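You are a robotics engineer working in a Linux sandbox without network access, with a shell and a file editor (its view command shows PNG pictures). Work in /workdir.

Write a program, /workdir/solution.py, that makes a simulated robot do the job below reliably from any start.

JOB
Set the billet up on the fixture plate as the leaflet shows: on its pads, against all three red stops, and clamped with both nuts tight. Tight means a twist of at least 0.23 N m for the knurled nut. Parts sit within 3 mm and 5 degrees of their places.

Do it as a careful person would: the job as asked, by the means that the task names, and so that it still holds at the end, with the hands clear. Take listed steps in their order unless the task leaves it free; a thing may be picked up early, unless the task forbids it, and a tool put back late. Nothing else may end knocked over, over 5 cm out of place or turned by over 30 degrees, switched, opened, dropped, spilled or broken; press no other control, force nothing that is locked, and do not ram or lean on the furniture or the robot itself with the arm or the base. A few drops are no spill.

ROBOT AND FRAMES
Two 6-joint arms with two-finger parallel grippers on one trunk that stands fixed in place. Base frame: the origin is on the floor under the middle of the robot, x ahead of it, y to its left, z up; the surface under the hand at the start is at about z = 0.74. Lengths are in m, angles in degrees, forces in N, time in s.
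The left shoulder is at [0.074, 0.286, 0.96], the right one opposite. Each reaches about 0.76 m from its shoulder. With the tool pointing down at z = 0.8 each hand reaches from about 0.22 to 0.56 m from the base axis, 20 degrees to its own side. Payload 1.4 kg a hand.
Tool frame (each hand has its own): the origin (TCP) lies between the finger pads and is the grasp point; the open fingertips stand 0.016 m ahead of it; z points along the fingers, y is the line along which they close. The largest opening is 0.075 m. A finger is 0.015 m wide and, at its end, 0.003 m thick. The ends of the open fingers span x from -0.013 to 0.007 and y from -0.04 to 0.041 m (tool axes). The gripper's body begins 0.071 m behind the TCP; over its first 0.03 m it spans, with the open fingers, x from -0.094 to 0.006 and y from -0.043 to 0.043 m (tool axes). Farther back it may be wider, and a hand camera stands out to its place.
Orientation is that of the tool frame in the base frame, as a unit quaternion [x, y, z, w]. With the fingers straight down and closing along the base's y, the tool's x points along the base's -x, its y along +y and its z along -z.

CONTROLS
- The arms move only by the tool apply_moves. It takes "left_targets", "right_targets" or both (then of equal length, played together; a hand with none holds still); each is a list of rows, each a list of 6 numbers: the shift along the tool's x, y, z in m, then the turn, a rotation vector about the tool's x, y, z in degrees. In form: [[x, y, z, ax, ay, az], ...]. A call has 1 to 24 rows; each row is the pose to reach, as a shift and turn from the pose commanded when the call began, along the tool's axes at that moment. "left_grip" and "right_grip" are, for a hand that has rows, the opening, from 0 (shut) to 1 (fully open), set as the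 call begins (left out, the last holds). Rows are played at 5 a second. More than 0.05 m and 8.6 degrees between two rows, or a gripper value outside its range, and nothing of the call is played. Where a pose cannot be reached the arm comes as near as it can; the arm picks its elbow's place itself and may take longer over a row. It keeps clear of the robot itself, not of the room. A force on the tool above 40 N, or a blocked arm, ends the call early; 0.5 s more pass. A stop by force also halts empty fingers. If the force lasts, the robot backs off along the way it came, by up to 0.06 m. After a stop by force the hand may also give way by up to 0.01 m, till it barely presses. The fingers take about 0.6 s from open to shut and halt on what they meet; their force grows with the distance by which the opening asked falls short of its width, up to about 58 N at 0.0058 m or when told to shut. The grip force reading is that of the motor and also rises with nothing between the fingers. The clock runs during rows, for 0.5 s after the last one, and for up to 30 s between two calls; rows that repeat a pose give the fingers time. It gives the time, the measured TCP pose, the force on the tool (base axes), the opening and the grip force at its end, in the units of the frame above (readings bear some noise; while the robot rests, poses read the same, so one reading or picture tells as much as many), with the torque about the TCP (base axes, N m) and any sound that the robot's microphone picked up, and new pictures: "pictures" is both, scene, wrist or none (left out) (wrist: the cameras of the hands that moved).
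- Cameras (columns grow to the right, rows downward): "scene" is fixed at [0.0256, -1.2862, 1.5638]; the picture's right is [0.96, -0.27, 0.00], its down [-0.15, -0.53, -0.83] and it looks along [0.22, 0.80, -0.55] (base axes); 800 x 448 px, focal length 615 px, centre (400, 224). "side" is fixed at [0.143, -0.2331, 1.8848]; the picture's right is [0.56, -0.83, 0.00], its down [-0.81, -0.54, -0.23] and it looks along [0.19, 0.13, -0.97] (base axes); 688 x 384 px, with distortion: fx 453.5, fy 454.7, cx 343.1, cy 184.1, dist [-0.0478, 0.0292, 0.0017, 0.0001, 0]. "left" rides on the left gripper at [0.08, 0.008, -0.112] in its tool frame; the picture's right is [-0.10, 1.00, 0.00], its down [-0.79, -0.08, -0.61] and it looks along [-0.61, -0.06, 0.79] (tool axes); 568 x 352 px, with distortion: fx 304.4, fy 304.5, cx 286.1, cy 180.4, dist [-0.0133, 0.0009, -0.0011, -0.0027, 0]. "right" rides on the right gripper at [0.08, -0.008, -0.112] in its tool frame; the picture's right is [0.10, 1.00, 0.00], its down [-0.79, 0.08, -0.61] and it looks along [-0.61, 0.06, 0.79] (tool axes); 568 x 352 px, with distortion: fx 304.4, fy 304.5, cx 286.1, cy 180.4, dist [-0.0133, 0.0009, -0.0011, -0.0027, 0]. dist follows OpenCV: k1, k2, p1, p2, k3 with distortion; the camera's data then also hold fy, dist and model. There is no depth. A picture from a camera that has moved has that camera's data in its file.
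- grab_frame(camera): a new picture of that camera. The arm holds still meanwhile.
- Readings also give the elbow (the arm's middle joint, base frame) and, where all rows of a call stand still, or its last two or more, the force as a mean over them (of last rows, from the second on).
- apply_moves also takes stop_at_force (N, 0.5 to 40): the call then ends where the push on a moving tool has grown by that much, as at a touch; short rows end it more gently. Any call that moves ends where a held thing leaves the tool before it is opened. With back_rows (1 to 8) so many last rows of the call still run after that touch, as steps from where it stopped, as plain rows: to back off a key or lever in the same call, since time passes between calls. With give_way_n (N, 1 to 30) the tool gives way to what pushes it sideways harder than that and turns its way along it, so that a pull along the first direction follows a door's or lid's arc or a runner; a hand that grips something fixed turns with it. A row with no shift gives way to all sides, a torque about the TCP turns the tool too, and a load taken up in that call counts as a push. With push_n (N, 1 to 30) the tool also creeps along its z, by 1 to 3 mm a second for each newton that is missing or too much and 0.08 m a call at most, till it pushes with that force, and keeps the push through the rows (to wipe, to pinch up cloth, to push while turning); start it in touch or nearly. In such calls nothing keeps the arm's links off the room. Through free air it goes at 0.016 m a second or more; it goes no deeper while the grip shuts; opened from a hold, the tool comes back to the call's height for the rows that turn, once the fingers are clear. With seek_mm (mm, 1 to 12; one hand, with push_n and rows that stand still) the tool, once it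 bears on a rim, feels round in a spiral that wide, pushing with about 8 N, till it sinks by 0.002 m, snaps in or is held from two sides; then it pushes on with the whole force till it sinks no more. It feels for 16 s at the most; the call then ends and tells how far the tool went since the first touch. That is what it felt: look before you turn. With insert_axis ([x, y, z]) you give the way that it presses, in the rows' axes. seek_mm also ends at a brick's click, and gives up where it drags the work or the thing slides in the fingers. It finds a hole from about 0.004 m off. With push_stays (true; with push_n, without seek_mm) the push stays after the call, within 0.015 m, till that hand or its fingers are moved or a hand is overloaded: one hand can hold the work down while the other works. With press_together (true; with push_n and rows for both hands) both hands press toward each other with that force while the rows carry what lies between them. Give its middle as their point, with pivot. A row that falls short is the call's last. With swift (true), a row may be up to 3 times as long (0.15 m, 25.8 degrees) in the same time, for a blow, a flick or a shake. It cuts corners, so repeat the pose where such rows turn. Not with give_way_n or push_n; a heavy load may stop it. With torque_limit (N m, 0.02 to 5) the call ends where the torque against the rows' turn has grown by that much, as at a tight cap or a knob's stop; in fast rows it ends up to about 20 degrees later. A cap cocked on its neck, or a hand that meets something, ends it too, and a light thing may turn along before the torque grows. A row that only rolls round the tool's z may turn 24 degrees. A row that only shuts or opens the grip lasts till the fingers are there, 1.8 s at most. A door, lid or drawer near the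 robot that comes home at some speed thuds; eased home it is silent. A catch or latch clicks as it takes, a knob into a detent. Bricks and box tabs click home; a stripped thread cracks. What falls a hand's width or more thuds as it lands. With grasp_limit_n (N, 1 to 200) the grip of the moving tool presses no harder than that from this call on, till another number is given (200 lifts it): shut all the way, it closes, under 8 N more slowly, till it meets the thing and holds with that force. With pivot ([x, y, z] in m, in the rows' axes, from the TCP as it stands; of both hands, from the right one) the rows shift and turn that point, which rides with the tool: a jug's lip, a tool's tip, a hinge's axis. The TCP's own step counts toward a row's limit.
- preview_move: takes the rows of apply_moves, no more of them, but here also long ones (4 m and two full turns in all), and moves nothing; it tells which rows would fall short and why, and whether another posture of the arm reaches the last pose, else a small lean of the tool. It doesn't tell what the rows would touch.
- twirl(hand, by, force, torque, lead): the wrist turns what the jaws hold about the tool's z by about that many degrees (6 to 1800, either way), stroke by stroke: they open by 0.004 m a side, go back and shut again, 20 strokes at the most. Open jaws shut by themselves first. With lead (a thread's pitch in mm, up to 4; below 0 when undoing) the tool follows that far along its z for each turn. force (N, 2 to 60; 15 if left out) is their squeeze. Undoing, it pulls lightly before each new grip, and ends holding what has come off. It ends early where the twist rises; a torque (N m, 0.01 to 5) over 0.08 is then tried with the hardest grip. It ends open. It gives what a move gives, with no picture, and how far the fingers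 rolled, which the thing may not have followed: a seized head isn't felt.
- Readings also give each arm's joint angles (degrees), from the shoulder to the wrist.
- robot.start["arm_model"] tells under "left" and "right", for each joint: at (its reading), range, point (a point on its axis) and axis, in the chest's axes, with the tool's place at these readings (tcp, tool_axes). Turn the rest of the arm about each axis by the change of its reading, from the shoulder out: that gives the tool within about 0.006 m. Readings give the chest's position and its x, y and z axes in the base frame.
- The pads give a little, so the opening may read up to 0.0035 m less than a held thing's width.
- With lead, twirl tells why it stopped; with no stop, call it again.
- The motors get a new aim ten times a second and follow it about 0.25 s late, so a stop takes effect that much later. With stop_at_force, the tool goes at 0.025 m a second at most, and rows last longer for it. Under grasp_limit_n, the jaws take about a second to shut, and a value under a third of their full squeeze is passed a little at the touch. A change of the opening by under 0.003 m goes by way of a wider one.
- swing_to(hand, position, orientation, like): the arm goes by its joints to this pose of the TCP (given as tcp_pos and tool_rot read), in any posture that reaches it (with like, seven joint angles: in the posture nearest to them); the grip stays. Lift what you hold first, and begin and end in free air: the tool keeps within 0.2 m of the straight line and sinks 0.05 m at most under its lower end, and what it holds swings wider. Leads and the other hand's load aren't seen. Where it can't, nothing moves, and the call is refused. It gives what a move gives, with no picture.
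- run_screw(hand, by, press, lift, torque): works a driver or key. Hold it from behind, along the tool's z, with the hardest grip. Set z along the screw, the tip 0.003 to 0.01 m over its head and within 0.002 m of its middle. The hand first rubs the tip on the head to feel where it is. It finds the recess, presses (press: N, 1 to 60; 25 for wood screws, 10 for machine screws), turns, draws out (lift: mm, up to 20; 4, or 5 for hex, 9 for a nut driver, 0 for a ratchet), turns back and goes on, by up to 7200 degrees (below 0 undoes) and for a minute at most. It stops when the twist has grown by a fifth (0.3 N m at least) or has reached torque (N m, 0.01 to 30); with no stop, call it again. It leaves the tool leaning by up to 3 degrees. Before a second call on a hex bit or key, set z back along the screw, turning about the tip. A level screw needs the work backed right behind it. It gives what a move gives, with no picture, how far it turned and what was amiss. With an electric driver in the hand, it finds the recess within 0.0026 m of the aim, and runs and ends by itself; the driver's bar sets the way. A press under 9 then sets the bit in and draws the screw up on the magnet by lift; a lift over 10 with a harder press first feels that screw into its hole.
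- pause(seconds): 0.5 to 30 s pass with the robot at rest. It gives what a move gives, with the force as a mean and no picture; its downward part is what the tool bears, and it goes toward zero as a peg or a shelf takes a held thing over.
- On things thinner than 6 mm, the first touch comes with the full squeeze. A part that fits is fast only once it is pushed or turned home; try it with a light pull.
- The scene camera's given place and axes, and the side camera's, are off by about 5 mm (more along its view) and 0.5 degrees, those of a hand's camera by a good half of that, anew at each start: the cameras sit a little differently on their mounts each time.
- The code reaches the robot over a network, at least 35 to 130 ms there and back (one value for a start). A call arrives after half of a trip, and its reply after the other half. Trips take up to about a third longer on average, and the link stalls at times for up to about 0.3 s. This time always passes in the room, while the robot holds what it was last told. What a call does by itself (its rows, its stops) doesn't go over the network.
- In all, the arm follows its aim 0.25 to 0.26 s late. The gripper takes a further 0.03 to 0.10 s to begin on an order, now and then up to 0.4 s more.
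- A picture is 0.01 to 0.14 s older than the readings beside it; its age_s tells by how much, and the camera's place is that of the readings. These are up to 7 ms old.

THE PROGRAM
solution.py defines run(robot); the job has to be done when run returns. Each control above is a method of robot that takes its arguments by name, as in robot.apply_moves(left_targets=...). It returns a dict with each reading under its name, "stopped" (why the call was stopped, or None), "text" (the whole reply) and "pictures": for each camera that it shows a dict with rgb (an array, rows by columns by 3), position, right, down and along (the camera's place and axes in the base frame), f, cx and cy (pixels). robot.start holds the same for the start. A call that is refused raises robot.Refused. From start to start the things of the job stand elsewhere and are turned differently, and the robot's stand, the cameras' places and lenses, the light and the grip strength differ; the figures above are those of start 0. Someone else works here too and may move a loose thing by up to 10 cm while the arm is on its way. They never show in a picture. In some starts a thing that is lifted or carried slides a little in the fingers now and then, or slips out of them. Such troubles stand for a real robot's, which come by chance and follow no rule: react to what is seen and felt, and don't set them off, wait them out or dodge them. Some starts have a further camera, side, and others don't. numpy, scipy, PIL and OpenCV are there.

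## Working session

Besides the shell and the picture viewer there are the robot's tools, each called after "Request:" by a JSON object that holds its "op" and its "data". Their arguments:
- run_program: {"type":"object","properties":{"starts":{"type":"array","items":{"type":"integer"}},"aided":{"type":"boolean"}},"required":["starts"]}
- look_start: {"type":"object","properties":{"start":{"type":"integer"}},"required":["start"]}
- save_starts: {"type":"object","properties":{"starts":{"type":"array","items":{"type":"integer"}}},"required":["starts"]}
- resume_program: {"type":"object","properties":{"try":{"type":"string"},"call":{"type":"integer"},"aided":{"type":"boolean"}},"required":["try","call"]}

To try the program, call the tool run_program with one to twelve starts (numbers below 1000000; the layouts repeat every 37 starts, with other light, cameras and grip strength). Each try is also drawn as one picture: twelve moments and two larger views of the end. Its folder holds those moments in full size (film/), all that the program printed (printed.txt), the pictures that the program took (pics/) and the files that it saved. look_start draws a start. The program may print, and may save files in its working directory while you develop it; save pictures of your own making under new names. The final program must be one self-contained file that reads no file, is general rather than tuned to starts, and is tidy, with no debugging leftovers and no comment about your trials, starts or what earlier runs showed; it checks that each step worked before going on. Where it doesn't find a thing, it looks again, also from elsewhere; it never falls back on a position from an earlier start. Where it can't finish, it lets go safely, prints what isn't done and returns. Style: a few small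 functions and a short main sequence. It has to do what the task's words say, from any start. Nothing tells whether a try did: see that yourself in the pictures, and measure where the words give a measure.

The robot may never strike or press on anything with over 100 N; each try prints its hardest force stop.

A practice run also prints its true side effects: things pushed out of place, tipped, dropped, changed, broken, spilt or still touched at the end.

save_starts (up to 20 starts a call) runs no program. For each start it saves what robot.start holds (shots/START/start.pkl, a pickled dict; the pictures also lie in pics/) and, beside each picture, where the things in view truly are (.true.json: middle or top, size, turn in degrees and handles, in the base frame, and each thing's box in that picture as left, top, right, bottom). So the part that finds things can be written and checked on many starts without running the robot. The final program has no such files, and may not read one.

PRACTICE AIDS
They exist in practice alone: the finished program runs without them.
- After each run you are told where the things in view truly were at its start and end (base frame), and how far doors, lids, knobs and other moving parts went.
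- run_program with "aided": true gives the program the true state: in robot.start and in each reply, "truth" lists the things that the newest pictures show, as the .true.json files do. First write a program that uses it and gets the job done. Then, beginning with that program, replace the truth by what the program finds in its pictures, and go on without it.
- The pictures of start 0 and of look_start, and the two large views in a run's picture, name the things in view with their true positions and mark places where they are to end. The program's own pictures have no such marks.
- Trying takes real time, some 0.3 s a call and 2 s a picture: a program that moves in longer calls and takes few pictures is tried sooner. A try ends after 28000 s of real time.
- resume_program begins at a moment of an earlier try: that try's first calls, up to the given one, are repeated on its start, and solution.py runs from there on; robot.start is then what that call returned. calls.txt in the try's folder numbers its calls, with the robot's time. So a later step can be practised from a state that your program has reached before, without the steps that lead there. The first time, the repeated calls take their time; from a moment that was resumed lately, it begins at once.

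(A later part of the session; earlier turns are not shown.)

```bash
cd /workdir && cat src/h_plan.py src/i_bench.py src/j_move.py
```

```text
# ---------------------------------------------------------------- planning grasps

GRIP, TIP_CORNERS = np.array([0.0015, 0, 0.012]), np.array([[0.0065, 0, 0.016], [-0.0045, 0, 0.014]])
FINGER_SKIN = np.concatenate([solid.skin(0.006) for solid in FINGERS[1]])
BODY_SKIN = np.concatenate([solid.skin(0.016) for solid in PALM + [CAMERA]])
SIGHT_LINE = np.linspace([0.008, 0, 0], [0.08, 0, -0.112], 16)
GAP = 0.016
TRAIL = 0.018  # how far the soft arm trails its aim as it drags a thing
TILTS = *range(-55, 65, 5), 62, 64, 65, 66, 68, 70


def hand_points(opening):
    finger = FINGER_SKIN + [0, opening / 2, 0]
    return np.concatenate([finger, finger * [1, -1, 1]])


class Heights:
    """A map of how high the bodies stand, with each of the margins around them."""

    STEP, CORNER, MARGINS = 0.002, np.array([-0.2, -0.9]), np.array([0.002, 0.004, 0.006, 0.01, 0.016])

    def __init__(self, bodies):
        heights = np.full((600, 900), TABLE, np.float32)
        for solid, place in bodies:
            corners = apply(place, solid.corners)
            mask = np.zeros(heights.shape, np.uint8)
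            cv2.fillConvexPoly(mask, cv2.convexHull(self.cells(corners)[:, ::-1].astype(np.int32)), 1)
            heights[mask > 0] = np.maximum(heights[mask > 0], corners[:, 2].max())
        discs = (cv2.getStructuringElement(cv2.MORPH_ELLIPSE, (2 * round(m / self.STEP) + 1,) * 2) for m in self.MARGINS)
        self.maps = np.dstack([cv2.dilate(heights, disc) for disc in discs])

    def cells(self, points):
        return np.clip(np.round((points[:, :2] - self.CORNER) / self.STEP).astype(int), 0, [599, 899])

    def margin(self, points, over=0.0):
        """The widest margin with which all the points stay that far over everything; 0 if there is none."""
        i, j = self.cells(points).T
        return np.max(self.MARGINS * np.all(self.maps[i, j] < points[:, 2:] - over, axis=0))

    def clearance(self, tool, opening, over=0.001):
        return min(self.margin(apply(tool, hand_points(opening)), over), self.margin(apply(tool, BODY_SKIN), over + 0.002))


@functools.lru_cache(maxsize=20000)
def hold(kind, spin, tilt, flip, along):
    """The tool's pose in the frame of a part that it grips."""
    axes = pointing(spin + flip, tilt)
    tips = max(*((GRIP - TIP_CORNERS) @ axes[2]), 0.003)
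    offset = (UP if kind.round else turn("z", spin)[:, 0]) * along / 1000
    return pose(offset + UP * (kind.low + tips) - axes @ GRIP, axes)


class Grasp:
    """A pose of an arm's tool at a part, with the widest gap for which there is room; cost is None if it cannot be."""

    def __init__(self, arm, tool, width, lift, heights):
        self.arm, self.tool, self.cost = arm, tool, None
        if tool[2, 2] < -0.3 and (room := arm.room(tool)) > 3 and arm.room(raised(tool, lift)) > 2:
            for gap, extra in ((GAP, 0), (GAP / 2, 3)):
                self.opening = min(width + gap, FULL_OPENING)
                if clearance := heights.clearance(tool, self.opening):
                    lean, roll = np.degrees(np.arccos(min(-tool[2, 2], 1))), arm.joints(tool)[5]
                    blind = not heights.margin(apply(tool, SIGHT_LINE), -0.004)
                    self.cost = (lean / 25) ** 2 + (max(20 - room, 0) / 10) ** 2 + (roll / 100) ** 2 + (0.006 / clearance) ** 2 + extra + 2.5 * blind
                    break


def grasps(arms, kind, place, heights, lift, skew=(0, 0, 0)):
    """The best grasp of a part at this place, for each arm and way of holding it."""
    best, up = {}, place[2, :3]
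    tilts = TILTS if up[2] > 0.9 else range(-180, 180, 5)
    for way in itertools.product(arms, tilts, (0, 180) if kind is STRAP else (0,), kind.along):
        arm, tilt, flip, along = way
        spins = (heading(up), heading(up) + 180) if kind.round and abs(up[2]) < 0.9 else kind.spins
        if kind.round and tilt >= 60 and up[2] > 0.9:
            spins = round(heading((place[:3, 3] - arm.base) @ place[:3, :3])) + np.arange(-45, 46, 3)
        for spin in spins:
            tool = hold(kind, spin, tilt, flip, along)
            tool = moved(tool, apply(tool, GRIP), np.r_[0, 0, 0, skew]) if any(skew) else tool
            grasp = Grasp(arm, place @ tool, kind.width + 0.01 * any(skew), lift, heights)
            if grasp.cost is not None:
                grasp.cost += 1.5 * (along != kind.along[0])
                if way not in best or grasp.cost < best[way].cost:
                    best[way] = grasp
    return best


def pickups(bench, thing):
    """The grasps of a thing where it is, if need be a little high. A long one may be met askew: it lines up as the fingers shut."""
    kind, heights, best = thing.kind, Heights(bench.bodies(thing)), {}
    yaws, rolls = ((0,), (0,)) if kind.round else ((0, -8, 8, -15, 15, -22, 22), (0, -6, 6, -12, 12))
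    variants = itertools.product(yaws, rolls, {0, {BILLET: 0.007, STRAP: 0.0025}.get(kind, kind.drop)})
    for extra, yaw, roll, rise in sorted(((yaw / 7) ** 2 + (roll / 5) ** 2 + 500 * rise, yaw, roll, rise) for yaw, roll, rise in variants):
        if not (roll and rise > 0.005) and extra < min((grasp.cost for grasp in best.values()), default=np.inf) + 4:
            for way, grasp in grasps(bench.arms, kind, raised(thing.place, rise), heights, 0.02, (roll, 0, yaw)).items():
                grasp.cost += extra
                if way not in best or grasp.cost < best[way].cost:
                    best[way] = grasp
    return best


def rests(bench, thing):
    """Places where a part may be put down to be gripped anew, each with its cost."""
    kind, heights, spots = thing.kind, Heights(bench.bodies(thing)), []
    ring = np.array([turn("z", a)[0] * r for a in range(0, 360, 15) for r in (0.01, 0.025, 0.035 if kind.round else 0.05)])
    grid = [np.array([x, y, TABLE]) for x in bench.plate[0, 3] + np.arange(-0.125, 0.16, 0.025) for y in np.arange(-0.45, 0.46, 0.025)]
    for spot in sorted(grid, key=lambda p: sum(np.linalg.norm(p - arm.base) ** 4 for arm in bench.arms)):
        if heights.margin(spot + ring, -0.001) >= 0.006 and all(np.linalg.norm(spot - other) > 0.09 for other in spots):
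            spots.append(spot)
    turned = [pose(spot, turn("z", yaw)) for spot in spots[:8] for yaw in range(0, 360, 30)]
    places = [(6 if kind in PEGS else 3, place) for place in (turned[::12] if kind.round else turned)]
    if kind in PEGS:
        holes = [bench.plate @ seat for peg_kind in PEGS for seat in peg_kind.seats]
        places += [(3, hole) for hole in holes if heights.margin(raised(hole, 0.015)[None, :3, 3]) >= 0.01]
    if kind.round and thing.place[2, 2] < 0.9:
        places += [(3, kind.laid(spot, 90)) for spot in turned]
        places += [(5, kind.laid(spot, 110)) for spot in turned]
    return places


class Move:
    """One carrying of a thing to a place; pick and put are the tool's poses on it at the two ends."""

    def __init__(self, thing, pick, place, put):
        self.thing, self.arm, self.origin, self.place = thing, pick.arm, thing.place, place
        self.pick, self.put = inv(thing.place) @ pick.tool, inv(raised(place, thing.kind.drop)) @ put.tool
        self.openings = pick.opening, put.opening


def first_move(bench, thing, starts, seat, ends):
    """The first move on the cheapest route of a thing to a seat, straight or by way of rests."""
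    kind, onward = thing.kind, {way: (grasp.cost, seat, grasp) for way, grasp in ends.items()}
    cheapest = lambda ways: min([(ways[w].cost + onward[w][0], w) for w in ways if w in onward], key=lambda c: c[0], default=(np.inf, None))
    if cheapest(starts)[0] > 9:
        heights = Heights(bench.bodies(thing))
        stops = [(cost, place, grasps(bench.arms, kind, raised(place, kind.drop), heights, 0.02)) for cost, place in rests(bench, thing)]
        for cost, place, ways in stops * 3:
            cost += cheapest(ways)[0]
            onward.update({w: (cost + g.cost, place, g) for w, g in ways.items() if cost + g.cost < onward.get(w, [np.inf])[0]})
    cost, way = cheapest(starts)
    if way is None:
        return None
    note("plan", kind.name, way[0].side, way[1:], round(starts[way].cost, 1), round(cost, 1), "direct" if onward[way][1] is seat else np.round(onward[way][1][:3, [3, 2]].T, 2).tolist())
    return Move(thing, starts[way], *onward[way][1:])


def plan(bench, kind, doubt):
    """Pairs the loose parts of a kind with the free seats, and gives the next move. `doubt` varies the choice."""
    things, seats, random = bench.loose(kind), bench.free_seats(kind), np.random.default_rng(doubt)
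    starts = [pickups(bench, thing) for thing in things]
    for grasp in (grasp for ways in starts for grasp in ways.values()):
        grasp.cost += random.uniform(0, min(doubt, 4))
    near = lambda seat: next((thing for thing in things if thing.covers(seat[:3, 3], 0.004)), None)
    ends = [grasps(bench.arms, kind, raised(seat, kind.drop), Heights(bench.bodies(near(seat))), kind.entry + 0.008) for seat in seats]
    ends = [{way: grasp for way, grasp in ways.items() if kind is not BILLET or way[3] == 0} for ways in ends]
    free = lambda i, j: near(seats[j]) in (None, things[i])
    cost = functools.cache(lambda i, j: min([starts[i][way].cost + ends[j][way].cost for way in starts[i] if way in ends[j]], default=99) if free(i, j) else 999)
    order = min(itertools.permutations(range(len(seats)), len(things)), key=lambda p: sum(cost(*pair) for pair in enumerate(p)))
    for i, j in sorted(enumerate(order), key=lambda pair: (cost(*pair) < 9, cost(*pair))):
        if free(i, j) and (move := first_move(bench, things[i], starts[i], seats[j], ends[j])):
            return move
    return None


def dragged(thing, point, shift):
    """The places through which a thing slides, trailing and turning, when a point of it is dragged so far."""
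    places, steps = [thing.place], round(np.linalg.norm(shift) / 0.006)
    for at in point + np.arange(steps)[:, None] * shift / steps:
        lever = (at - apply(places[-1], [0, 0, thing.kind.height / 2])) * [1, 1, 0]
        spin = np.cross(lever, shift / steps) / (lever @ lever + 0.035**2)
        places.append(pose(shift / steps) @ moved(places[-1], at, np.r_[0, 0, 0, np.degrees(spin)]))
    return places


def plan_drag(bench, thing):
    """How to drag a thing with shut fingertips on its top to where it can be gripped: the arm, its pose there, the shift."""
    kind, heights, choices = thing.kind, Heights(bench.bodies(thing)), []
    around, top = Heights(bench.bodies()), apply(thing.place, kind.corners)[:, 2].max()
    for along in (0, -0.03, 0.03):
        point = np.r_[(thing.centre + along * thing.place[:3, 0])[:2], top]
        presses = []
        for arm, yaw, tilt in itertools.product(bench.arms, range(0, 360, 15), TILTS):
            axes = pointing(yaw, tilt)
            tool = pose(point - axes @ max(TIP_CORNERS, key=lambda corner: -axes[2] @ corner), axes)
            if (cost := Grasp(arm, raised(tool, 0.003), -GAP / 2, 0.01, around).cost) is not None:
                presses.append((cost, arm, tool))
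        presses.sort(key=lambda press: press[0])
        for angle, length in itertools.product(range(0, 360, 20), (0.025, 0.05, 0.09)):
            shift = turn("z", angle)[:, 0] * length
            places = dragged(thing, point, shift)
            if places[-1][0, 3] > min(point[0], bench.plate[0, 3] - 0.05) and all(heights.margin(apply(place, kind.skin), -0.003) for place in places[2:]):
                free = lambda arm, tool: all(Grasp(arm, pose(shift * k + UP * 0.002) @ tool, -GAP / 2, 0, heights).cost is not None for k in (1 + TRAIL / length, 0.8, 0.4))
                if press := next((press for press in presses if free(*press[1:])), None):
                    far = min(np.linalg.norm(places[-1][:3, 3] - arm.base) for arm in bench.arms)
                    ahead = sorted(grasp.cost for grasp in grasps(bench.arms, kind, raised(places[-1], kind.drop), heights, 0.02).values())
                    choices.append((np.mean((ahead + [20] * 3)[:3]) + 60 * far + 0.5 * press[0], *press[1:], shift))
    if not choices:
        raise Trouble(f"no way was found to carry the {kind.name}")
    note("drag plan", *[(round(c[0], 1), c[1].side, np.round(c[3], 3)) for c in sorted(choices, key=lambda c: c[0])[:3]])
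    return min(choices, key=lambda choice: choice[0])[1:]


# ---------------------------------------------------------------- the bench and what is on it

TABLE_AREA = np.array([0.51, -0.06]), (0.39, 0.66)
REACH = 0.8


class Bench:
    """The arms, and what is known of the things before them."""

    def __init__(self, robot):
        self.arms = [Arm(robot, side) for side in ("right", "left")]
        self.things = [Thing(TRUNK, pose())]
        self.misses = []  # kind and point of each part that was looked or felt for in vain

    def of(self, *kinds):
        return [thing for thing in self.things if thing.kind in kinds]

    def loose(self, kind):
        return [thing for thing in self.of(kind) if not thing.seated]

    def free_seats(self, kind):
        seats = [self.plate @ seat for seat in kind.seats]
        return [seat for seat in seats if not any(thing.seated and thing.covers(seat[:3, 3]) for thing in self.of(kind))]

    @property
    def plate(self):
        return self.of(PLATE)[0].place

    def seat_of(self, thing, height=0.003):
        """The free seat that a thing is in or at most this far over, or None."""
        for seat in self.free_seats(thing.kind):
            seat = thing.kind.like(seat, thing.place)
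            miss = np.abs(untwist(inv(seat) @ thing.place))
            if max(miss[:2]) < (0.002 if thing.kind is BILLET else 0.0026) and miss[2] < height and max(miss[3:]) < 3:
                return seat
        return None

    def bodies(self, without=None):
        return [(solid, thing.place) for thing in self.things if thing is not without for solid in thing.kind.shape]

    def blockers(self, point, kind):
        """The bodies that may hide a part of this kind at this point."""
        near = [thing for thing in self.things if thing.kind is not kind and thing.covers(point, 0.07)]
        return [(solid, thing.place) for thing in near for solid in thing.kind.shape]

    def supports(self, kind, point, tilts):
        """The heights on which a part at this point may rest, each with the tilts possible there; and whether that is its seat."""
        seats = [(seat, 0.012 if kind in (STRAP, BILLET) else 0.005, True) for seat in self.free_seats(kind) if kind in STEPS]
        seats += [(self.plate @ seat, 0.005, False) for other in PEGS if kind in PEGS for seat in other.seats]
        for seat, reach, own in seats:
            if 0 in tilts and np.linalg.norm(seat[:2, 3] - point[:2]) < reach:
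                return [(seat[2, 3], [0])], own
        under = [thing for thing in self.of(PLATE, RACK, STAND, BILLET) if thing.covers(point, -0.002) and kind in STEPS and thing.kind is not kind]
        top = max([PLATE_TOP if thing.kind is PLATE else thing.place[2, 3] + thing.kind.height for thing in under], default=TABLE)
        for holder in self.of(RACK if kind in PEGS else STAND if kind is WASHER else None):
            if 0 in tilts and holder.covers(point, 0.014):
                return [((holder.place @ holder.kind.seats[0])[2, 3], [0]), (top, tilts)], False
        return [(top, tilts)], False


def hints(bench, kind, views, centre, half, count, on_plate):
    """Spots where a part of this kind may be: strength, pose, possible tilts, and the level that it was sought on.

    Colour gives most. Grey parts are also sought by their edges where they have the leaflet or the plate behind them.
    """
    for (tilts, colour, size, height), level in itertools.product(SIGNS[kind], TABLE + np.arange(6 if on_plate else 2) * 0.02):
        yield from ((*hint, tilts, level) for hint in patches(views, colour, size, np.r_[centre[:2], level + height], half, count))
    if kind is PILLAR:
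        yield from ((*hint, (0, 180), TABLE) for hint in silhouettes(views, kind, raised(pose(), TABLE), centre, half, count))
    if on_plate and kind in (PILLAR, WASHER):
        low, high = np.maximum(centre[:2] - half, bench.plate[:2, 3] - (0.08, 0.15)), np.minimum(centre[:2] + half, bench.plate[:2, 3] + (0.08, 0.15))
        ways = [(PLATE_TOP, yaw, 90) for yaw in range(0, 360, 15)] if kind is PILLAR else [(PLATE_TOP + rise, 0, 0) for rise in (0, 0.044)]
        for level, yaw, tilt in ways:
            resting = kind.laid(pose(UP * level, turn("z", yaw)), tilt)
            yield from ((*hint, (tilt,), level) for hint in silhouettes(views, kind, resting, (low + high) / 2, (high - low) / 2, 1 if tilt else count))
    if on_plate:
        yield from ((0.8, seat, (0,), seat[2, 3]) for seat in bench.free_seats(kind))


def candidates(bench, kind, views, centre, half, count, on_plate=False):
    """What looks like this kind in the views around `centre` and is no other known thing; the best first."""
    found = []
    others = [thing for thing in bench.things if (thing.kind is not kind or thing.seated)
              and not (thing.kind in (RACK, STAND) and kind.round) and not (on_plate and thing.kind in (PLATE, BILLET))]
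    for strength, hint, tilts, level in hints(bench, kind, views, centre, half, count, on_plate):
        point = hint[:3, 3]
        supports, own = bench.supports(kind, point, tilts)
        taken = not (own and on_plate) and any(thing.covers(point, 0.003) for thing in others)
        if taken or kind in STEPS and min(np.linalg.norm((point - arm.base)[:2]) for arm in bench.arms) > REACH:
            continue
        for z, tilts in supports:
            spot, blockers = pose([*point[:2], z], hint[:3, :3]), bench.blockers(point, kind) * kind.round
            if abs(z - level) < 0.012 and (seeing := best_views(views, kind, kind.laid(spot, tilts[0]), blockers)):
                place, score = best_posture(kind, spot, tilts, seeing, blockers)
                misled = sum(other is kind and np.linalg.norm(where[:2] - point[:2]) < 0.012 for other, where in bench.misses)
                found.append(Thing(kind, place, strength * score * 0.6**misled))
    return sorted(found, key=lambda thing: -thing.score)


def take_stock(bench, kind, views, centre, half, on_plate=False):
    """Brings what is known of one kind up to date with these views."""
    wanted = len(bench.free_seats(kind)) if kind in STEPS else 1
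    known = bench.loose(kind)
    for thing in known:
        blockers = bench.blockers(thing.centre, kind)
        if seeing := best_views(views, kind, thing.place, blockers):
            thing.score = min(thing.score, 0.7 * measure(kind, thing.place, seeing, 0.008, blockers=blockers)[1].max())
    found = candidates(bench, kind, views, centre, half, wanted + (8 if kind.round else 2), on_plate) if wanted else []
    bench.things = [thing for thing in bench.things if thing not in known]
    for thing in sorted(known + found, key=lambda t: -t.score):
        if len(bench.loose(kind)) < wanted and thing.score > 0.25 and not any(other.covers(thing.centre, 0.006) for other in bench.loose(kind)):
            bench.things.append(thing)


# ---------------------------------------------------------------- moving about and looking

SIGHT = np.array([-0.34, 0, 0.94])  # in the tool frame: the camera's best line of sight past the fingers
RINGS = ((0.24, -7, (-50, -15, 20, 55)), (0.31, 4, (40, 0, -40)), (0.38, 15, (-50, -15, 20, 55)), (0.45, 27, (35, 0, -35)))


def travel(bench, arm, end, heights, cargo=np.zeros((0, 3))):
    """Takes the tool up, across and down to a pose, as low as is safe. `cargo`: points of what it holds."""
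    for other in bench.arms:
        if other is not arm and not other.parked and end is not arm.home:
            travel(bench, other, other.home, heights)
    points, start, best = np.concatenate([hand_points(arm.reading("opening")), BODY_SKIN, cargo]), arm.target, (-1, None)
    for height, pulled_in in itertools.product((0.8, 0.83, 0.86, 0.89, 0.93, 0.97), (False, True)):
        stops = [arm.within_reach(raised(tool, max(z - tool[2, 3], 0))) for tool, z in ((start, max(height, min(end[2, 3], 0.93))), (end, height))]
        if pulled_in:
            stops.insert(1, arm.polar(-np.sign(arm.base[1]) * heading(start[:3, 3] + end[:3, 3] - 2 * arm.base), 0.36, height, 0))
        path = stops[:1] + [tool for a, b in zip(stops, stops[1:]) for tool in arm.arc(a, b)]
        margin = min(heights.margin(apply(tool, points), 0.018) for tool in path)
        best = max(best, (margin, path), key=lambda b: b[0])
        if margin == Heights.MARGINS[-1]:
            break
    path, arm.parked, arm.bias = best[1], False, np.zeros(6)
    if not ((path[0][2, 3] < start[2, 3] + 0.002 or arm.line(path[0], 0.02)) and arm.regain_aim() and arm.glide(path[1:])
            and (path[-1][2, 3] < end[2, 3] + 0.002 or arm.line(end, 0.02))):
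        raise Trouble(f"the {arm.side} arm was stopped on its way: {arm.reply['stopped'] or 'out of reach'}")
    arm.parked = end is arm.home


def viewpoint(arms, point, heights, used, nearest):
    """The best arm and pose for seeing the point near and unhidden, from another side than the eyes in `used`."""
    sights, choices = [(point - eye) / np.linalg.norm(point - eye) for eye in used], []
    for yaw, pitch in itertools.product(range(0, 360, 15), range(-30, 50, 10)):
        axes = pointing(yaw, pitch)
        apart = min([np.linalg.norm(axes @ SIGHT - sight) for sight in sights], default=1)
        for arm, distance in itertools.product(arms, nearest + np.array([0, 0.04, 0.09, 0.15, 0.23])):
            cost = distance / 0.06 + 4 * (1 + axes[2] @ SIGHT) + 5 * max(0.7 - apart, 0) + abs(wrap(yaw - heading(point - arm.base))) / 90
            choices.append((cost, arm, pose(point - axes @ (distance * SIGHT + arm.mount[:3, 3]), axes)))
    for _, arm, tool in sorted(choices, key=lambda c: c[0]):
        if arm.room(tool) > 3 and all(heights.clearance(tool, opening, 0.03) > 0.012 for opening in (FULL_OPENING, 0.04, 0)):
            if heights.margin(np.linspace(point, (tool @ arm.mount)[:3, 3], 40)[6:], -0.004):
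                return arm, tool
    raise Trouble("there is no place to look from")


def look_at(bench, arms, point, nearest, count=1, used=()):
    """Takes close pictures of a point from different sides."""
    heights, views = Heights(bench.bodies()), []
    for _ in range(count):
        arm, tool = viewpoint(arms, point, heights, [*used, *(view.eye for view in views)], nearest)
        travel(bench, arm, tool, heights)
        views.append(arm.look())
    return views


def scan(bench):
    """Pictures of all the table, from high over it."""
    views = []
    for arm in bench.arms:
        arm.swing(raised(arm.target, max(0.97 - arm.target[2, 3], 0)))
        arm.regain_aim()
        arm.swing(arm.home)
    for arm in bench.arms:
        for radius, pitch, angles in RINGS:
            for inward in angles:
                arm.swing(arm.polar(inward, radius, 0.97, pitch))
                views.append(arm.look())
        arm.swing(arm.home)
        arm.parked = True
    return views


def circle_plate(arm, centre, count):
    """Pictures of the plate with the arm in varied postures."""
    random, views = np.random.default_rng(2), []
    while len(views) < count:
        yaw = heading(centre - arm.base) + (-1) ** len(views) * random.uniform(20, 100)
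        axes = pointing(yaw, random.uniform(-35, 45), random.uniform(-15, 15))
        tool = pose(centre + axes @ (SIGHT * random.uniform(0.19, 0.3) / min(axes[2] @ SIGHT, -0.1) - arm.mount[:3, 3]), axes)
        hand = apply(tool, np.vstack([BODY_SKIN, np.zeros(3)]))
        if arm.room(tool) > 3 and axes[2] @ SIGHT < -0.6 and hand[:, 2].min() > 0.885 and hand[:, 0].min() > 0.15 and hand[:, 0].max() < centre[0] + 0.17:
            arm.swing(tool)
            views.append(arm.look())
    arm.swing(arm.home)
    return views


def get_bearings(bench, views):
    """Finds the plate and calibrates the arms on it; gives all the views with their true poses."""
    guesses = {view: guess_plate(view) for view in views}
    plate = max(guesses.values(), key=lambda guess: guess[0])[1]
    for arm in bench.arms:
        own = [view for view in views if view.arm is arm]
        arm.table, arm.tips = table_colour(own), find_fingertips(own, arm.mount)
        extra = circle_plate(arm, plate[:3, 3], 7)
        guesses.update({view: guess_plate(view) for view in extra})
        for view in sorted(own + extra, key=lambda v: -guesses[v][0])[:8]:
            arm.sight(view, guesses[view][1], (0.008, 0.006, 0.003), (0.03, 6))
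        if len(arm.sightings) < 3:
            raise Trouble("the fixture plate was not found")
    plate = calibrate(bench.arms, plate)
    for arm in bench.arms:
        arm.sightings = []
    for view in guesses:
        view.arm.sight(view.arm.locate(view), plate, (0.008, 0.004), (0.005, 1))
    bench.things.append(Thing(PLATE, calibrate(bench.arms, plate)))
    return [view.arm.locate(view) for view in guesses]


def survey(bench):
    """Finds the plate, the leaflet, the holders and the parts."""
    views = get_bearings(bench, scan(bench))
    bench.things.append(find_leaflet(views, bench.plate))
    for kind in SIGNS:
        take_stock(bench, kind, views, *TABLE_AREA)


def search(bench, kind, point=None):
    """Looks for missing parts: around the point, then wider, then over all the table."""
    def complete(least):
        return sum(thing.score > least for thing in bench.loose(kind)) >= len(bench.free_seats(kind))

    views = []
    for offsets in ([(0, 0)] * 3, [(-0.08, 0), (0, 0.11), (0.08, 0), (0, -0.11)]) if point is not None else ():
        for offset in offsets:
            views += look_at(bench, bench.arms, np.r_[point[:2] + offset, PLATE_TOP + 0.03], 0.26, used=[view.eye for view in views[-2:]])
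        for other in (RACK, STAND, kind):
            take_stock(bench, other, views, point, (0.18, 0.2), other is kind)
        note("search", len(views), [(round(t.score, 2), np.round(t.centre, 3), round(t.place[2, 2], 1)) for t in bench.loose(kind)])
        if complete(0.8):
            return
    views += scan(bench)
    for other in (RACK, STAND, kind):
        take_stock(bench, other, views, *TABLE_AREA, other is kind)
    note("search all", [(round(t.score, 2), np.round(t.centre, 3), round(t.place[2, 2], 1)) for t in bench.loose(kind)])
```

```bash
cd /workdir && cat src/k_do.py src/x_dev.py tmp/r1.py mk.py st.sh lg.py tmp/ed.py
```

```text
# ---------------------------------------------------------------- picking and placing

MISHAPS = 4  # with one kind of part, before giving up
SQUEEZE = 100  # N: more than the fingers can give
NUDGES = [(0, 0), (0, 0), (1, 0), (-1, 0), (0, 0), (2, 0), (-2, 0), (0, 0.8), (0, -0.8), (0, 0), (3.2, 0), (-3.2, 0), (4.5, 0), (-4.5, 0)]


def study(bench, arms, thing, count, used=()):
    """Close views of a thing; a long one is seen from farther and from two sides."""
    return look_at(bench, arms, thing.centre, *((0.17, count) if thing.kind.round else (0.27, 2)), used)


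def refine(bench, thing, views, slack=0.002):
    """Corrects a thing's place from views, of which the last has to show it there; gives the least score. `slack`: how unsure its height is."""
    blockers = bench.blockers(thing.centre, thing.kind)
    views = [view for view in views if unhidden(thing.kind.shape, thing.place, view, blockers)] or views
    place, scores = measure(thing.kind, thing.place, views, 0.004 + slack / 2, (0.02, 0.02, slack), blockers)
    note("refine", np.round(scores, 2), np.round(1000 * (place - thing.place)[:3, 3], 1), arm=views[-1].arm, kind=thing.kind, place=place)
    if min(scores[-1], scores.mean()) < 0.45:
        bench.misses.append((thing.kind, thing.centre))
        raise Trouble(f"the {thing.kind.name} is no longer where it was")
    thing.place = place
    return scores.min()


def approach(bench, move):
    """Brings the open hand over the part, and finds that again. Gives the views, or None if it lies otherwise than planned."""
    arm, thing, kind = move.arm, move.thing, move.thing.kind
    hover = arm.within_reach(raised(thing.place @ move.pick, 0.05))
    views = study(bench, [arm], thing, 1, [(hover @ arm.mount)[:3, 3]])
    arm.grip(move.openings[0])
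    travel(bench, arm, hover, Heights(bench.bodies()))
    views.append(arm.look())
    found = candidates(bench, kind, views, thing.centre, (0.04 if kind.round else 0.09,) * 2, 2, bench.of(PLATE)[0].covers(thing.centre))
    found = [other for other in found if other.score > 0.45 and np.linalg.norm(other.centre - thing.centre) < 0.03]
    note("approach", [(round(f.score, 2), np.round(1000 * (f.centre - thing.centre), 1)) for f in found[:2]])
    if found:
        thing.place, thing.score = kind.like(found[0].place, thing.place), found[0].score
    refine(bench, thing, views)
    change = untwist(inv(move.origin) @ thing.place)
    if np.linalg.norm(change[3:]) < 20 and Grasp(arm, thing.place @ move.pick, move.openings[0] - GAP, 0.02, Heights(bench.bodies(thing))).cost is not None:
        return views
    return None


def pick(bench, move, views):
    """Grips the part and lifts it a little; gives its pose in the tool frame."""
    arm, thing, kind = move.arm, move.thing, move.thing.kind
    tool = lambda: thing.place @ move.pick
    arm.settle(arm.within_reach(raised(tool(), kind.height - kind.low + 0.01)), 0.003, 3)
    arm.settle(tool(), 0.003, 2)
    refine(bench, thing, views + [arm.look()])
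    if np.linalg.norm((arm.tool - tool())[:3, 3]) > 0.0012:
        arm.settle(tool(), 0.0012, 5)
    shift = apply(inv(arm.tool) @ tool(), GRIP) - GRIP
    arm.grip(0, grasp_limit_n=SQUEEZE)
    note("gripped", arm.reading("opening"), np.round(1000 * shift, 1), arm=arm)
    if not arm.holds(kind.width) or not arm.line(arm.within_reach(raised(arm.target, kind.entry + 0.014)), 0.006):
        bench.misses.append((kind, thing.centre))
        raise Trouble(f"the {kind.name} was not picked up")
    return pose(shift * [1, 0, 1]) @ inv(move.put)


def on_plate(bench, view):
    """The shift that takes a place on the plate to where this view has it."""
    camera, plugs = sight_plate(view, bench.plate)
    note("plugs", plugs)
    return np.eye(4) if camera is None else view.pose @ inv(camera)


def check_hold(arm, kind):
    if not arm.holds(kind.width):
        raise Trouble(f"the {kind.name} slipped out of the fingers")


def line_up(bench, move, held):
    """Looks at the held part, which may have slid down, and at the plate. Gives its pose in the tool frame, and its place as this arm has it."""
    arm, kind = move.arm, move.thing.kind
    view = arm.look()
    check_hold(arm, kind)
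    place = pose((on_plate(bench, view) @ move.place)[:3, 3], move.place[:3, :3])
    fits = [measure(kind, raised(view.tool @ held, -slide), [view], 0.004, (0.003, 0.003, 0.003 + slide)) for slide in np.arange(0, 0.02, 0.004)]
    seen, scores = max(fits, key=lambda f: f[1][0] + 0.2 * (f is fits[0]))
    note("line up", np.round(1000 * (place - move.place)[:3, 3], 1), np.round([f[1][0] for f in fits], 2), np.round(1000 * (inv(view.tool) @ seen - held)[:3, 3], 1), arm=arm, kind=kind, place=seen, seat=place, before=view.tool @ held)
    return inv(view.tool) @ seen if scores[0] > 0.5 else held, place


def insert(bench, move, held):
    """Lowers the part into its hole or over its stud, trying again a little to the side where it does not go."""
    arm, kind = move.arm, move.thing.kind
    for ahead, aside in NUDGES:
        if ahead == aside == 0:
            held, place = line_up(bench, move, held)
        tool = place @ inv(held)
        tool[:3, 3] += 0.0015 * (ahead * np.cross(tool[:3, 1], UP) + aside * tool[:3, 1])
        arm.settle(raised(tool, kind.entry + 0.004))
        before = arm.tool
        arm.line(raised(tool, kind.drop - 0.004), 0.003)
        check_hold(arm, kind)
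        miss = (arm.tool - tool)[:3, 3]
        note("insert", ahead, aside, np.round(1000 * (before - tool)[:2, 3], 1), np.round(1000 * (arm.tool @ held - place)[:3, 3], 1), np.round(arm.reading("contact_force")), arm=arm)
        if start_thread(bench, move, tool, place) if kind is NUT else miss[2] < kind.entry - 0.006 and np.hypot(*miss[:2]) < 0.01:
            return
        arm.line(raised(tool, kind.entry + 0.01), 0.006)
    raise Trouble(f"the {kind.name} did not go to its place")


def set_billet(bench, move, held):
    """Sets the billet on its pads a little short of the stops, then slides it against them."""
    arm, toward = move.arm, bench.plate[:3, :3] @ [1, 1, 0]
    held, place = line_up(bench, move, held)
    at = lambda press, height: pose(press * toward + height * UP) @ place @ inv(held)
    arm.settle(at(-0.006, BILLET.entry + 0.006), 0.002, 3)
    arm.settle(at(-0.005, 0.0015), 0.002, 3)
    note("billet low", np.round(1000 * (arm.tool @ held - place)[:3, 3], 1), np.round(arm.reading("contact_force")), arm=arm)
    for press, height in ((0.02, -0.002), (0.02, -0.016), (0.005, -0.014)):
        arm.line(at(press, height), 0.003)
        note("billet", np.round(1000 * (arm.tool @ held - place)[:3, 3], 1), np.round(arm.reading("contact_force")), arm=arm)
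    check_hold(arm, BILLET)


def set_down(arm, tool):
    """Lowers what the hand holds onto a level place."""
    arm.settle(raised(tool, 0.008), 0.002, 3)
    arm.line(raised(tool, -0.003), 0.003)


def let_go(arm, opening):
    arm.grip(max(opening, arm.reading("opening")))
    arm.line(arm.within_reach(raised(arm.tool, 0.05)), 0.008)


def bring(bench, move, place, held):
    """Carries the held part to just over a place."""
    kind = move.thing.kind
    travel(bench, move.arm, move.arm.within_reach(raised(place @ inv(held), kind.entry + 0.018)), Heights(bench.bodies(move.thing)), apply(held, kind.skin))


def carry(bench, move):
    """Takes one part to its seat or to a rest on the way there. After a mishap, what the hand still holds goes back."""
    arm, thing, kind = move.arm, move.thing, move.thing.kind
    views = approach(bench, move)
    if views is None:
        return
    try:
        held = pick(bench, move, views)
        if not bench.of(PLATE)[0].covers(move.place[:3, 3]):
            bring(bench, move, move.place, held)
            set_down(arm, raised(move.place, kind.drop) @ inv(held))
        else:
            if kind is NUT:
                move.place = turning(arm, move.place @ inv(held), move.place, Heights(bench.bodies(thing)), 90)[-1] @ held
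            bring(bench, move, move.place, held)
            (set_billet if kind is BILLET else insert)(bench, move, held)
        thing.place = move.place
    except Trouble:
        if arm.holds(kind.width):
            bring(bench, move, thing.place, inv(move.pick))
            set_down(arm, thing.place @ move.pick)
        else:
            thing.place = arm.tool @ inv(move.pick)
        raise
    finally:
        let_go(arm, move.openings[1])


def drag(bench, thing):
    """Drags a thing that cannot be gripped where it lies to a better place."""
    refine(bench, thing, study(bench, bench.arms, thing, 2))
    arm, tool, shift = plan_drag(bench, thing)
    arm.grip(0)
    travel(bench, arm, arm.within_reach(raised(tool, 0.03)), Heights(bench.bodies()))
    arm.settle(raised(tool, 0.005), 0.002, 3)
    press = 0.007 + 0.035 * np.sum((tool[:2, 3] - arm.base[:2]) ** 2)  # the farther out, the softer the arm
    for k in (0, 0.5, 1, 1 + TRAIL / np.linalg.norm(shift)):
        arm.line(pose(k * shift - UP * press) @ tool, 0.004)
        note("drag", k, np.round(1000 * (arm.tool - tool)[:3, 3]), np.round(arm.reading("contact_force")), [(t['centre'], t['yaw']) for t in arm.reply.get('truth') or [] if NAMES[thing.kind.name] == t['name']], arm=arm)
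    thing.place = pose((arm.tool - tool)[:3, 3] * [1, 1, 0]) @ thing.place
    arm.line(raised(arm.tool, 0.04), 0.008)
    arm.grip(FULL_OPENING / 2)


def confirm(bench, thing):
    """Looks from two sides whether a part is in its seat."""
    views = study(bench, [arm for arm in bench.arms if not arm.parked] or bench.arms, thing, 2)
    for view in views:
        view.pose = inv(on_plate(bench, view)) @ view.pose
    if refine(bench, thing, views, 0.008 if thing.kind is NUT else 0.003) < 0.45:
        raise Trouble(f"the {thing.kind.name} is not seen in its place")
    seat = bench.seat_of(thing)
    note("confirm", seat is not None, *[np.round(untwist(inv(thing.kind.like(s, thing.place)) @ thing.place) * [1e3, 1e3, 1e3, 1, 1, 1], 1) for s in bench.free_seats(thing.kind) if np.linalg.norm((s - thing.place)[:3, 3]) < 0.02])
    if seat is not None:
        thing.place, thing.seated = seat, True


def set_all(bench, kind):
    """Brings a part of this kind to each of its seats, looking and trying again after a mishap."""
    mishaps, lost = 0, None
    for _ in range(8 + 5 * len(kind.seats)):
        if not bench.free_seats(kind) or mishaps > MISHAPS:
            break
        checkpoint(bench)
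        thing = None
        try:
            if lost is not None or not bench.loose(kind):
                point, lost = lost, None
                search(bench, kind, point)
            thing = next((t for t in bench.loose(kind) if bench.seat_of(t, 0.012 if kind is NUT else 0.003) is not None), None)
            if thing is None:
                move = plan(bench, kind, mishaps)
                thing = move.thing if move else max(bench.loose(kind), key=lambda t: t.score, default=None)
                if move is None:
                    if thing and (not kind.round or kind in (NUT, WASHER)):
                        drag(bench, thing)
                    raise Trouble(f"the {kind.name} could not be gripped")
                carry(bench, move)
                continue
            if kind is NUT:
                tighten(bench, thing)
            confirm(bench, thing)
        except Trouble as trouble:
            note("TROUBLE", trouble)
            mishaps += 1
            if thing := thing or min(bench.loose(kind), key=lambda t: t.score, default=None):
                bench.things.remove(thing)
                lost = thing.centre
    if bench.free_seats(kind):
        raise Trouble(f"a {kind.name} is not in its place")


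# ---------------------------------------------------------------- the nuts

TIGHT = 0.5  # N m: twice what the job asks, as the joints' friction shows in the reading


def turning(arm, tool, stud, heights, degrees):
    """The poses through which the hand is free to turn about a stud, by so many degrees at the most."""
    poses = (moved(tool, stud[:3, 3], np.r_[np.zeros(5), angle]) for angle in np.linspace(0, degrees, abs(degrees) // 5 + 1)[1:])
    return [tool, *itertools.takewhile(lambda p: Grasp(arm, p, NUT.width, 0.03, heights).cost is not None, poses)]


def start_thread(bench, move, tool, place):
    """Turns the nut onto the end of the stud, and tries with a light pull whether it has taken."""
    arm = move.arm
    poses = turning(arm, raised(tool, 0.001), place, Heights(bench.bodies(move.thing)), -170)
    arm.glide(poses)
    check_hold(arm, NUT)
    low = arm.tool[2, 3]
    arm.line(raised(poses[-1], 0.022), 0.006)
    taken = arm.tool[2, 3] - low < 0.006
    note("thread", 5 * len(poses), round(1000 * (arm.tool[2, 3] - low), 1), np.round(arm.reading("contact_force")), arm=arm)
    arm.glide([raised(poses[-1], 0.005)] if taken else [raised(tool, 0.02) for tool in poses[::-1]])
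    return taken


def tighten(bench, nut):
    """Turns a nut down, stroke by stroke, until the twist has twice stopped the hand."""
    heights, stud = Heights(bench.bodies(nut)), pose([*nut.place[:2, 3], PLATE_TOP + NUT.seats[0][2, 3] + 0.002])
    choices = [(grasp, turning(grasp.arm, turning(grasp.arm, grasp.tool, stud, heights, 85)[-1], stud, heights, -170))
               for grasp in grasps(bench.arms, NUT, stud, heights, 0.03).values()]
    if not choices:
        raise Trouble("a nut is out of reach")
    grasp, poses = max(choices, key=lambda c: len(c[1]) / (3 + c[0].cost))
    arm, stops, turned = grasp.arm, 0, 0
    travel(bench, arm, arm.within_reach(raised(grasp.tool, 0.04)), heights)
    shift = pose(apply(on_plate(bench, arm.look()), stud[:3, 3]) - stud[:3, 3])
    poses = [shift @ tool for tool in poses]
    arm.line(shift @ grasp.tool, 0.006, opening=NUT.width + GAP)
    note("tighten", arm.side, round(np.degrees(np.arccos(-grasp.tool[2, 2] * 0.999999))), 5 * len(poses))
    for _ in range(5000 // (5 * len(poses))):
        arm.glide(poses[min(range(len(poses)), key=lambda k: np.abs(poses[k] - arm.tool).sum())::-1])
        arm.settle(poses[0], 0.0015, 3)
        arm.grip(0, grasp_limit_n=SQUEEZE)
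        if not arm.holds(NUT.width):
            break
        stops = 0 if arm.glide(poses, torque_limit=TIGHT) else stops + 1
        note("stroke", stops, round(np.linalg.norm(untwist(inv(poses[0]) @ arm.tool)[3:])), np.round(1000 * (arm.tool - poses[-1])[:3, 3], 1), arm.reading("ft_torque"), arm.reading("opening"))
        arm.grip(NUT.width + GAP)
        if stops == 2:
            break
    let_go(arm, NUT.width + GAP)
    if stops < 2:
        raise Trouble("a nut did not come tight")


import pickle, time, base64, traceback
np.set_printoptions(precision=4, suppress=True, linewidth=200, legacy='1.25')
LOG=[]; DEV={'calls':0,'robot':None}
NAMES={'pad':'rest pad','stop':'stop pin','heel pillar':'heel pillar','billet':'flat billet','strap':'strap clamp','washer':'clamp washer','nut':'knurled nut'}
KINDS={k.name:k for k in (*STEPS,RACK,STAND,PLATE,LEAFLET,TRUNK)}
def note(*a,arm=None,**kw):
    if 'kind' in kw: kw['kind']=kw['kind'].name
    line=f"{DEV['calls']} "+' '.join(map(str,a))
    LOG.append(dict(kw,line=line,call=DEV['calls'],tool=None if arm is None else arm.tool,now=DEV.get('last',{}).get('truth') if arm else None))
    open('notes.txt','a').write(line+'\n')
def log(**kw): LOG.append(dict(kw,call=DEV['calls']))
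class Spy:
    def __init__(s,robot): s.r=robot; s.start=robot.start; s.Refused=robot.Refused
    def __getattr__(s,n):
        def f(**kw):
            DEV['calls']+=1; r=getattr(s.r,n)(**kw); DEV['last']=r
            LOG.append(dict(call=DEV['calls'],fn=n,raw={k:v for k,v in r.items() if k.startswith(('left_','right_'))},rows=[len(kw.get(h+'_targets',())) for h in('left','right')]))
            odd=[l for l in r.get('text','').split('\n') if l.strip() and not l.startswith(('t:','left_','right_','chest','picture','stops so far')) and 'pics/' not in l and 'joints allow' not in l]
            if odd: note('CALL',' | '.join(odd)[:260])
            return r
        return f
_look=Arm.look
def look(self):
    v=_look(self); ok,j=cv2.imencode('.jpg',v.rgb,[cv2.IMWRITE_JPEG_QUALITY,97,cv2.IMWRITE_JPEG_SAMPLING_FACTOR,cv2.IMWRITE_JPEG_SAMPLING_FACTOR_444])
    LOG.append(dict(view=dict(png=j,lens=v.lens,pose=v.pose,tool=v.tool,q=v.q,opening=v.opening,side=self.side),call=DEV['calls'],truth=self.reply.get('truth')))
    return v
Arm.look=look
def checkpoint(bench,name=None):
    S=dict(arms=[{k:v for k,v in A.__dict__.items() if k not in('robot','sightings','reply')} for A in bench.arms],things=[{**t.__dict__,'kind':t.kind.name} for t in bench.things],call=DEV['calls'])
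    pickle.dump(S,open(f"state{DEV['calls']}.pkl",'wb')); note('--- checkpoint')
def restore(robot,blob):
    S=pickle.loads(base64.b64decode(blob)) if isinstance(blob,bytes) else blob; B=Bench.__new__(Bench); B.arms=[]; B.things=[]; DEV['calls']=S['call']; B.misses=[]
    for d in S['arms']:
        A=Arm.__new__(Arm); A.__dict__.update(d); A.robot=robot; A.sightings=[]; B.arms.append(A)
        if robot is not None: A.note(robot.start)
    for d in S['things']:
        t=Thing.__new__(Thing); t.__dict__.update(d); t.kind=KINDS[d['kind']]; B.things.append(t)
    return B
def dump(): pickle.dump(LOG,open('log.pkl','wb'))
def run(robot):
    robot=Spy(robot); t0=time.time()
    bench=restore(robot,BLOB) if 'BLOB' in globals() else Bench(robot)
    try:
        if not bench.of(PLATE):
            survey(bench)
            note('stock',[len(a.sightings) for a in bench.arms],*[t.kind.name[:3]+'%.2f'%t.score for t in bench.things[2:]])
        for kind in STEPS: set_all(bench,kind)
        for nut in bench.of(NUT): tighten(bench,nut)
        for arm in bench.arms: travel(bench,arm,arm.home,Heights(bench.bodies()))
        print('done')
    except Exception as e:
        note('END',traceback.format_exc()); print(traceback.format_exc()[-300:] if not isinstance(e,Trouble) else e)
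    checkpoint(bench); print(DEV['calls'],round(time.time()-t0),round(time.process_time())); dump()
import sys,base64,glob
src=''.join(open(f).read() for f in sorted(glob.glob('src/[a-w]_*.py')))+open('src/x_dev.py').read()
if len(sys.argv)>2: src+='\nBLOB=%r\n'%base64.b64encode(open(sys.argv[2],'rb').read())
open('solution.py','w').write(src+'\n'+open(sys.argv[1]).read())
exec(compile(open('solution.py').read(),'solution.py','exec'),{})
# usage: st.sh RUNPREFIX : odd events per start
for d in runs/$1_*; do echo "== $d $(tail -1 $d/printed.txt | cut -c1-80)"; grep -E "TROUBLE|CALL|search|END|confirm False|insert .* \[.* .* (1[0-9]|2[0-9]|[7-9])\.[0-9]?\] \[|plan .*\]\]$" $d/notes.txt | grep -vE "torque grew|hardest at [0-9]+ N$" | cut -c1-${2:-150} | head -${3:-25}; done
import sys,time,pickle,glob
for f in sorted(glob.glob('src/[a-w]_*.py'))+['src/x_dev.py']: exec(open(f).read())
from dev import load,sheet,overlay
def note(*a,**k): print(*a)
np.set_printoptions(precision=2,suppress=True,linewidth=220)
def views(run,B=None):
    L=load(f'runs/{run}/log.pkl'); V={}
    for l in L:
        if 'view' in l:
            d=l['view']; rgb=cv2.imdecode(d['png'],1); K=d['lens']; p=d['pose']
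            v=View(dict(rgb=rgb,f=K[0,0],fy=K[1,1],cx=K[0,2],cy=K[1,2],right=p[:3,0],down=p[:3,1],along=p[:3,2],position=p[:3,3]))
            v.tool,v.q,v.opening,v.side,v.truth=d['tool'],d['q'],d['opening'],d['side'],l['truth']; V[l['call']]=v
            if B: v.arm=B.arms[v.side=='left']; v.arm.locate(v)
    return V,[l for l in L if 'line' in l]
def state(run,call):
    ns=sorted(int(f.split('state')[-1][:-4]) for f in glob.glob(f'runs/{run}/state*.pkl'))
    return restore(None,load(f'runs/{run}/state{max([n for n in ns if n<=call],default=ns[0])}.pkl'))
def pics(run,a,b,cols=3,scale=1,name='tmp/a.png'):
    V,N=views(run); ims=[]
    for c,v in V.items():
        if a<=c<=b:
            im=(255*(v.rgb/255)**.8).astype(np.uint8)
            for n in N:
                if n['call']==c and 'place' in n:
                    for u,w in v.project(outline(KINDS[n['kind']].shape,n['place'],v,[])[0][::2]): cv2.circle(im,(round(u),round(w)),0,(0,255,255),-1)
            cv2.putText(im,str(c),(4,16),0,.6,(255,255,0),2); ims.append(im)
    sheet(ims,cols,name,scale)
def sub(f,a,b,n=1):
    f='src/'+f; s=open(f).read(); assert s.count(a)>=1,(f,a); open(f,'w').write(s.replace(a,b) if n==0 else s.replace(a,b,n))
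```

```bash
cd /workdir && sed -n 1,200p runs/031_start6/notes.txt | cut -c1-200; ls runs/031_start6
```

```text
103 stock [11, 11] lea0.86 rac1.71 was1.14 bil1.25 str1.23 str1.15 nut2.12 nut1.74 sto1.46 sto1.46 sto1.36 pad1.53 pad1.30 pad0.99 was1.52 was1.47 hee0.77 hee0.68
103 --- checkpoint
103 plan pad left (0, 0, 0) 0.1 0.3 direct
108 approach [(1.31, array([0.2, 0.1, 0. ])), (0.47, array([ 4.7, -0.4,  0.4]))]
108 refine [1.68 1.86] [-0. -0.  0.]
112 refine [1.69 1.83 1.71] [-0.1 -0.4 -0.4]
114 gripped 0.0144 [-0.3  0.5  0.6]
119 plugs 53
119 line up [ 1.3  0.6 -0.2] [1.54 1.6  1.65 0.7  0.34] [-0.6  0.1 -0.3]
123 insert 0 0 [-0.5 -0.4] [-0.2 -0.9 -0.9] [-1.  1.  2.]
125 --- checkpoint
130 plugs 55
130 plugs 51
130 refine [2.06 1.4 ] [-0.   0.3 -0. ]
130 confirm True [-0.   0.3 -0.   0.   0.   0. ]
130 --- checkpoint
130 plan pad left (-25, 0, 0) 2.0 3.8 direct
139 approach [(1.91, array([ 0.7, -0.4,  0.1])), (0.93, array([-0.5,  0.1,  0.5]))]
139 refine [2.28 2.13] [0. 0. 0.]
142 refine [2.27 2.12 1.99] [-0.2  0.2 -0.3]
145 gripped 0.0144 [0.7 0.4 0.1]
150 plugs 53
150 line up [ 1.2  1.4 -0.2] [1.6  1.72 1.8  1.84 1.83] [-4.2 -0.5  5.3]
154 insert 0 0 [-0.5 -0.5] [-0.1 -0.8  4.2] [-1. -1.  2.]
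156 --- checkpoint
161 plugs 55
161 plugs 47
161 refine [1.17 0.62] [ 5.2  0.8 -0.7]
161 confirm False [ 5.2  0.7 -0.7  0.   0.   0. ]
161 --- checkpoint
161 plan pad left (0, 0, 0) 0.9 1.4 direct
166 approach [(1.2, array([ 1.1, -0.6,  1.6])), (0.96, array([ 3.9,  2.1, 12.8]))]
166 refine [1.44 1.62] [0.1 0.2 0.7]
169 refine [1.43 1.66 1.39] [-0.1 -0.   0.9]
172 gripped 0.0144 [ 0.2 -0.5  1.4]
177 plugs 42
177 line up [ 0.2 -0.  -0.7] [0.89 0.95 0.8  0.64 0.15] [-2.2 -0.6 -1.4]
181 insert 0 0 [-0.1 -0.1] [-0.1  0.4  6.8] [-1.  0.  4.]
183 --- checkpoint
188 plugs 53
188 plugs 49
188 refine [0.18 0.  ] [-1.1  1.2 -0. ]
188 TROUBLE the pad is no longer where it was
188 --- checkpoint
198 search 3 [(1.24, array([0.183, 0.112, 0.754]), 1.0), (0.98, array([0.298, 0.01 , 0.773]), 0.0)]
198 plan pad left (-25, 0, 0) 2.2 4.0 direct
206 approach [(0.81, array([-0.5,  0.7,  0. ]))]
206 refine [1.44 1.96] [ 0. -0.  0.]
209 refine [1.43 1.96 2.01] [-0.2  0.  -0. ]
212 gripped 0.0144 [-1.1 -0.5  0.3]
217 plugs 66
217 line up [-0.8 -0.7 -0.3] [1.54 1.63 1.67 1.67 1.61] [0.3 0.2 0.2]
220 insert 0 0 [ 0.5 -0.4] [-0.1  0.1 -1.6] [1. 0. 3.]
222 --- checkpoint
228 plugs 38
228 plugs 59
228 refine [1.83 2.13] [-0.3 -0.  -0.4]
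228 confirm True [-0.3 -0.  -0.4  0.   0.   0. ]
228 --- checkpoint
228 TROUBLE the pad could not be gripped
228 --- checkpoint
236 search 3 [(0.84, array([0.297, 0.01 , 0.773]), 0.0)]
236 TROUBLE the pad could not be gripped
236 --- checkpoint
246 search 3 [(0.96, array([0.298, 0.011, 0.773]), 0.0)]
246 TROUBLE the pad could not be gripped
246 --- checkpoint
256 search 3 [(0.93, array([0.298, 0.011, 0.773]), 0.0)]
256 TROUBLE the pad could not be gripped
256 END Traceback (most recent call last):
  File "solution.py", line 1558, in run
    for kind in STEPS: set_all(bench,kind)
                       ~~~~~~~^^^^^^^^^^^^
  File "solution.py", line 1453, in set_all
    raise Trouble(f"a {kind.name} is not in its place")
<run_path>.Trouble: a pad is not in its place

256 --- checkpoint
calls.txt
film
film.png
log.pkl
notes.txt
pics
printed.txt
solution.py
state103.pkl
state125.pkl
state130.pkl
state156.pkl
state161.pkl
state183.pkl
state188.pkl
state222.pkl
state228.pkl
state236.pkl
state246.pkl
state256.pkl
```

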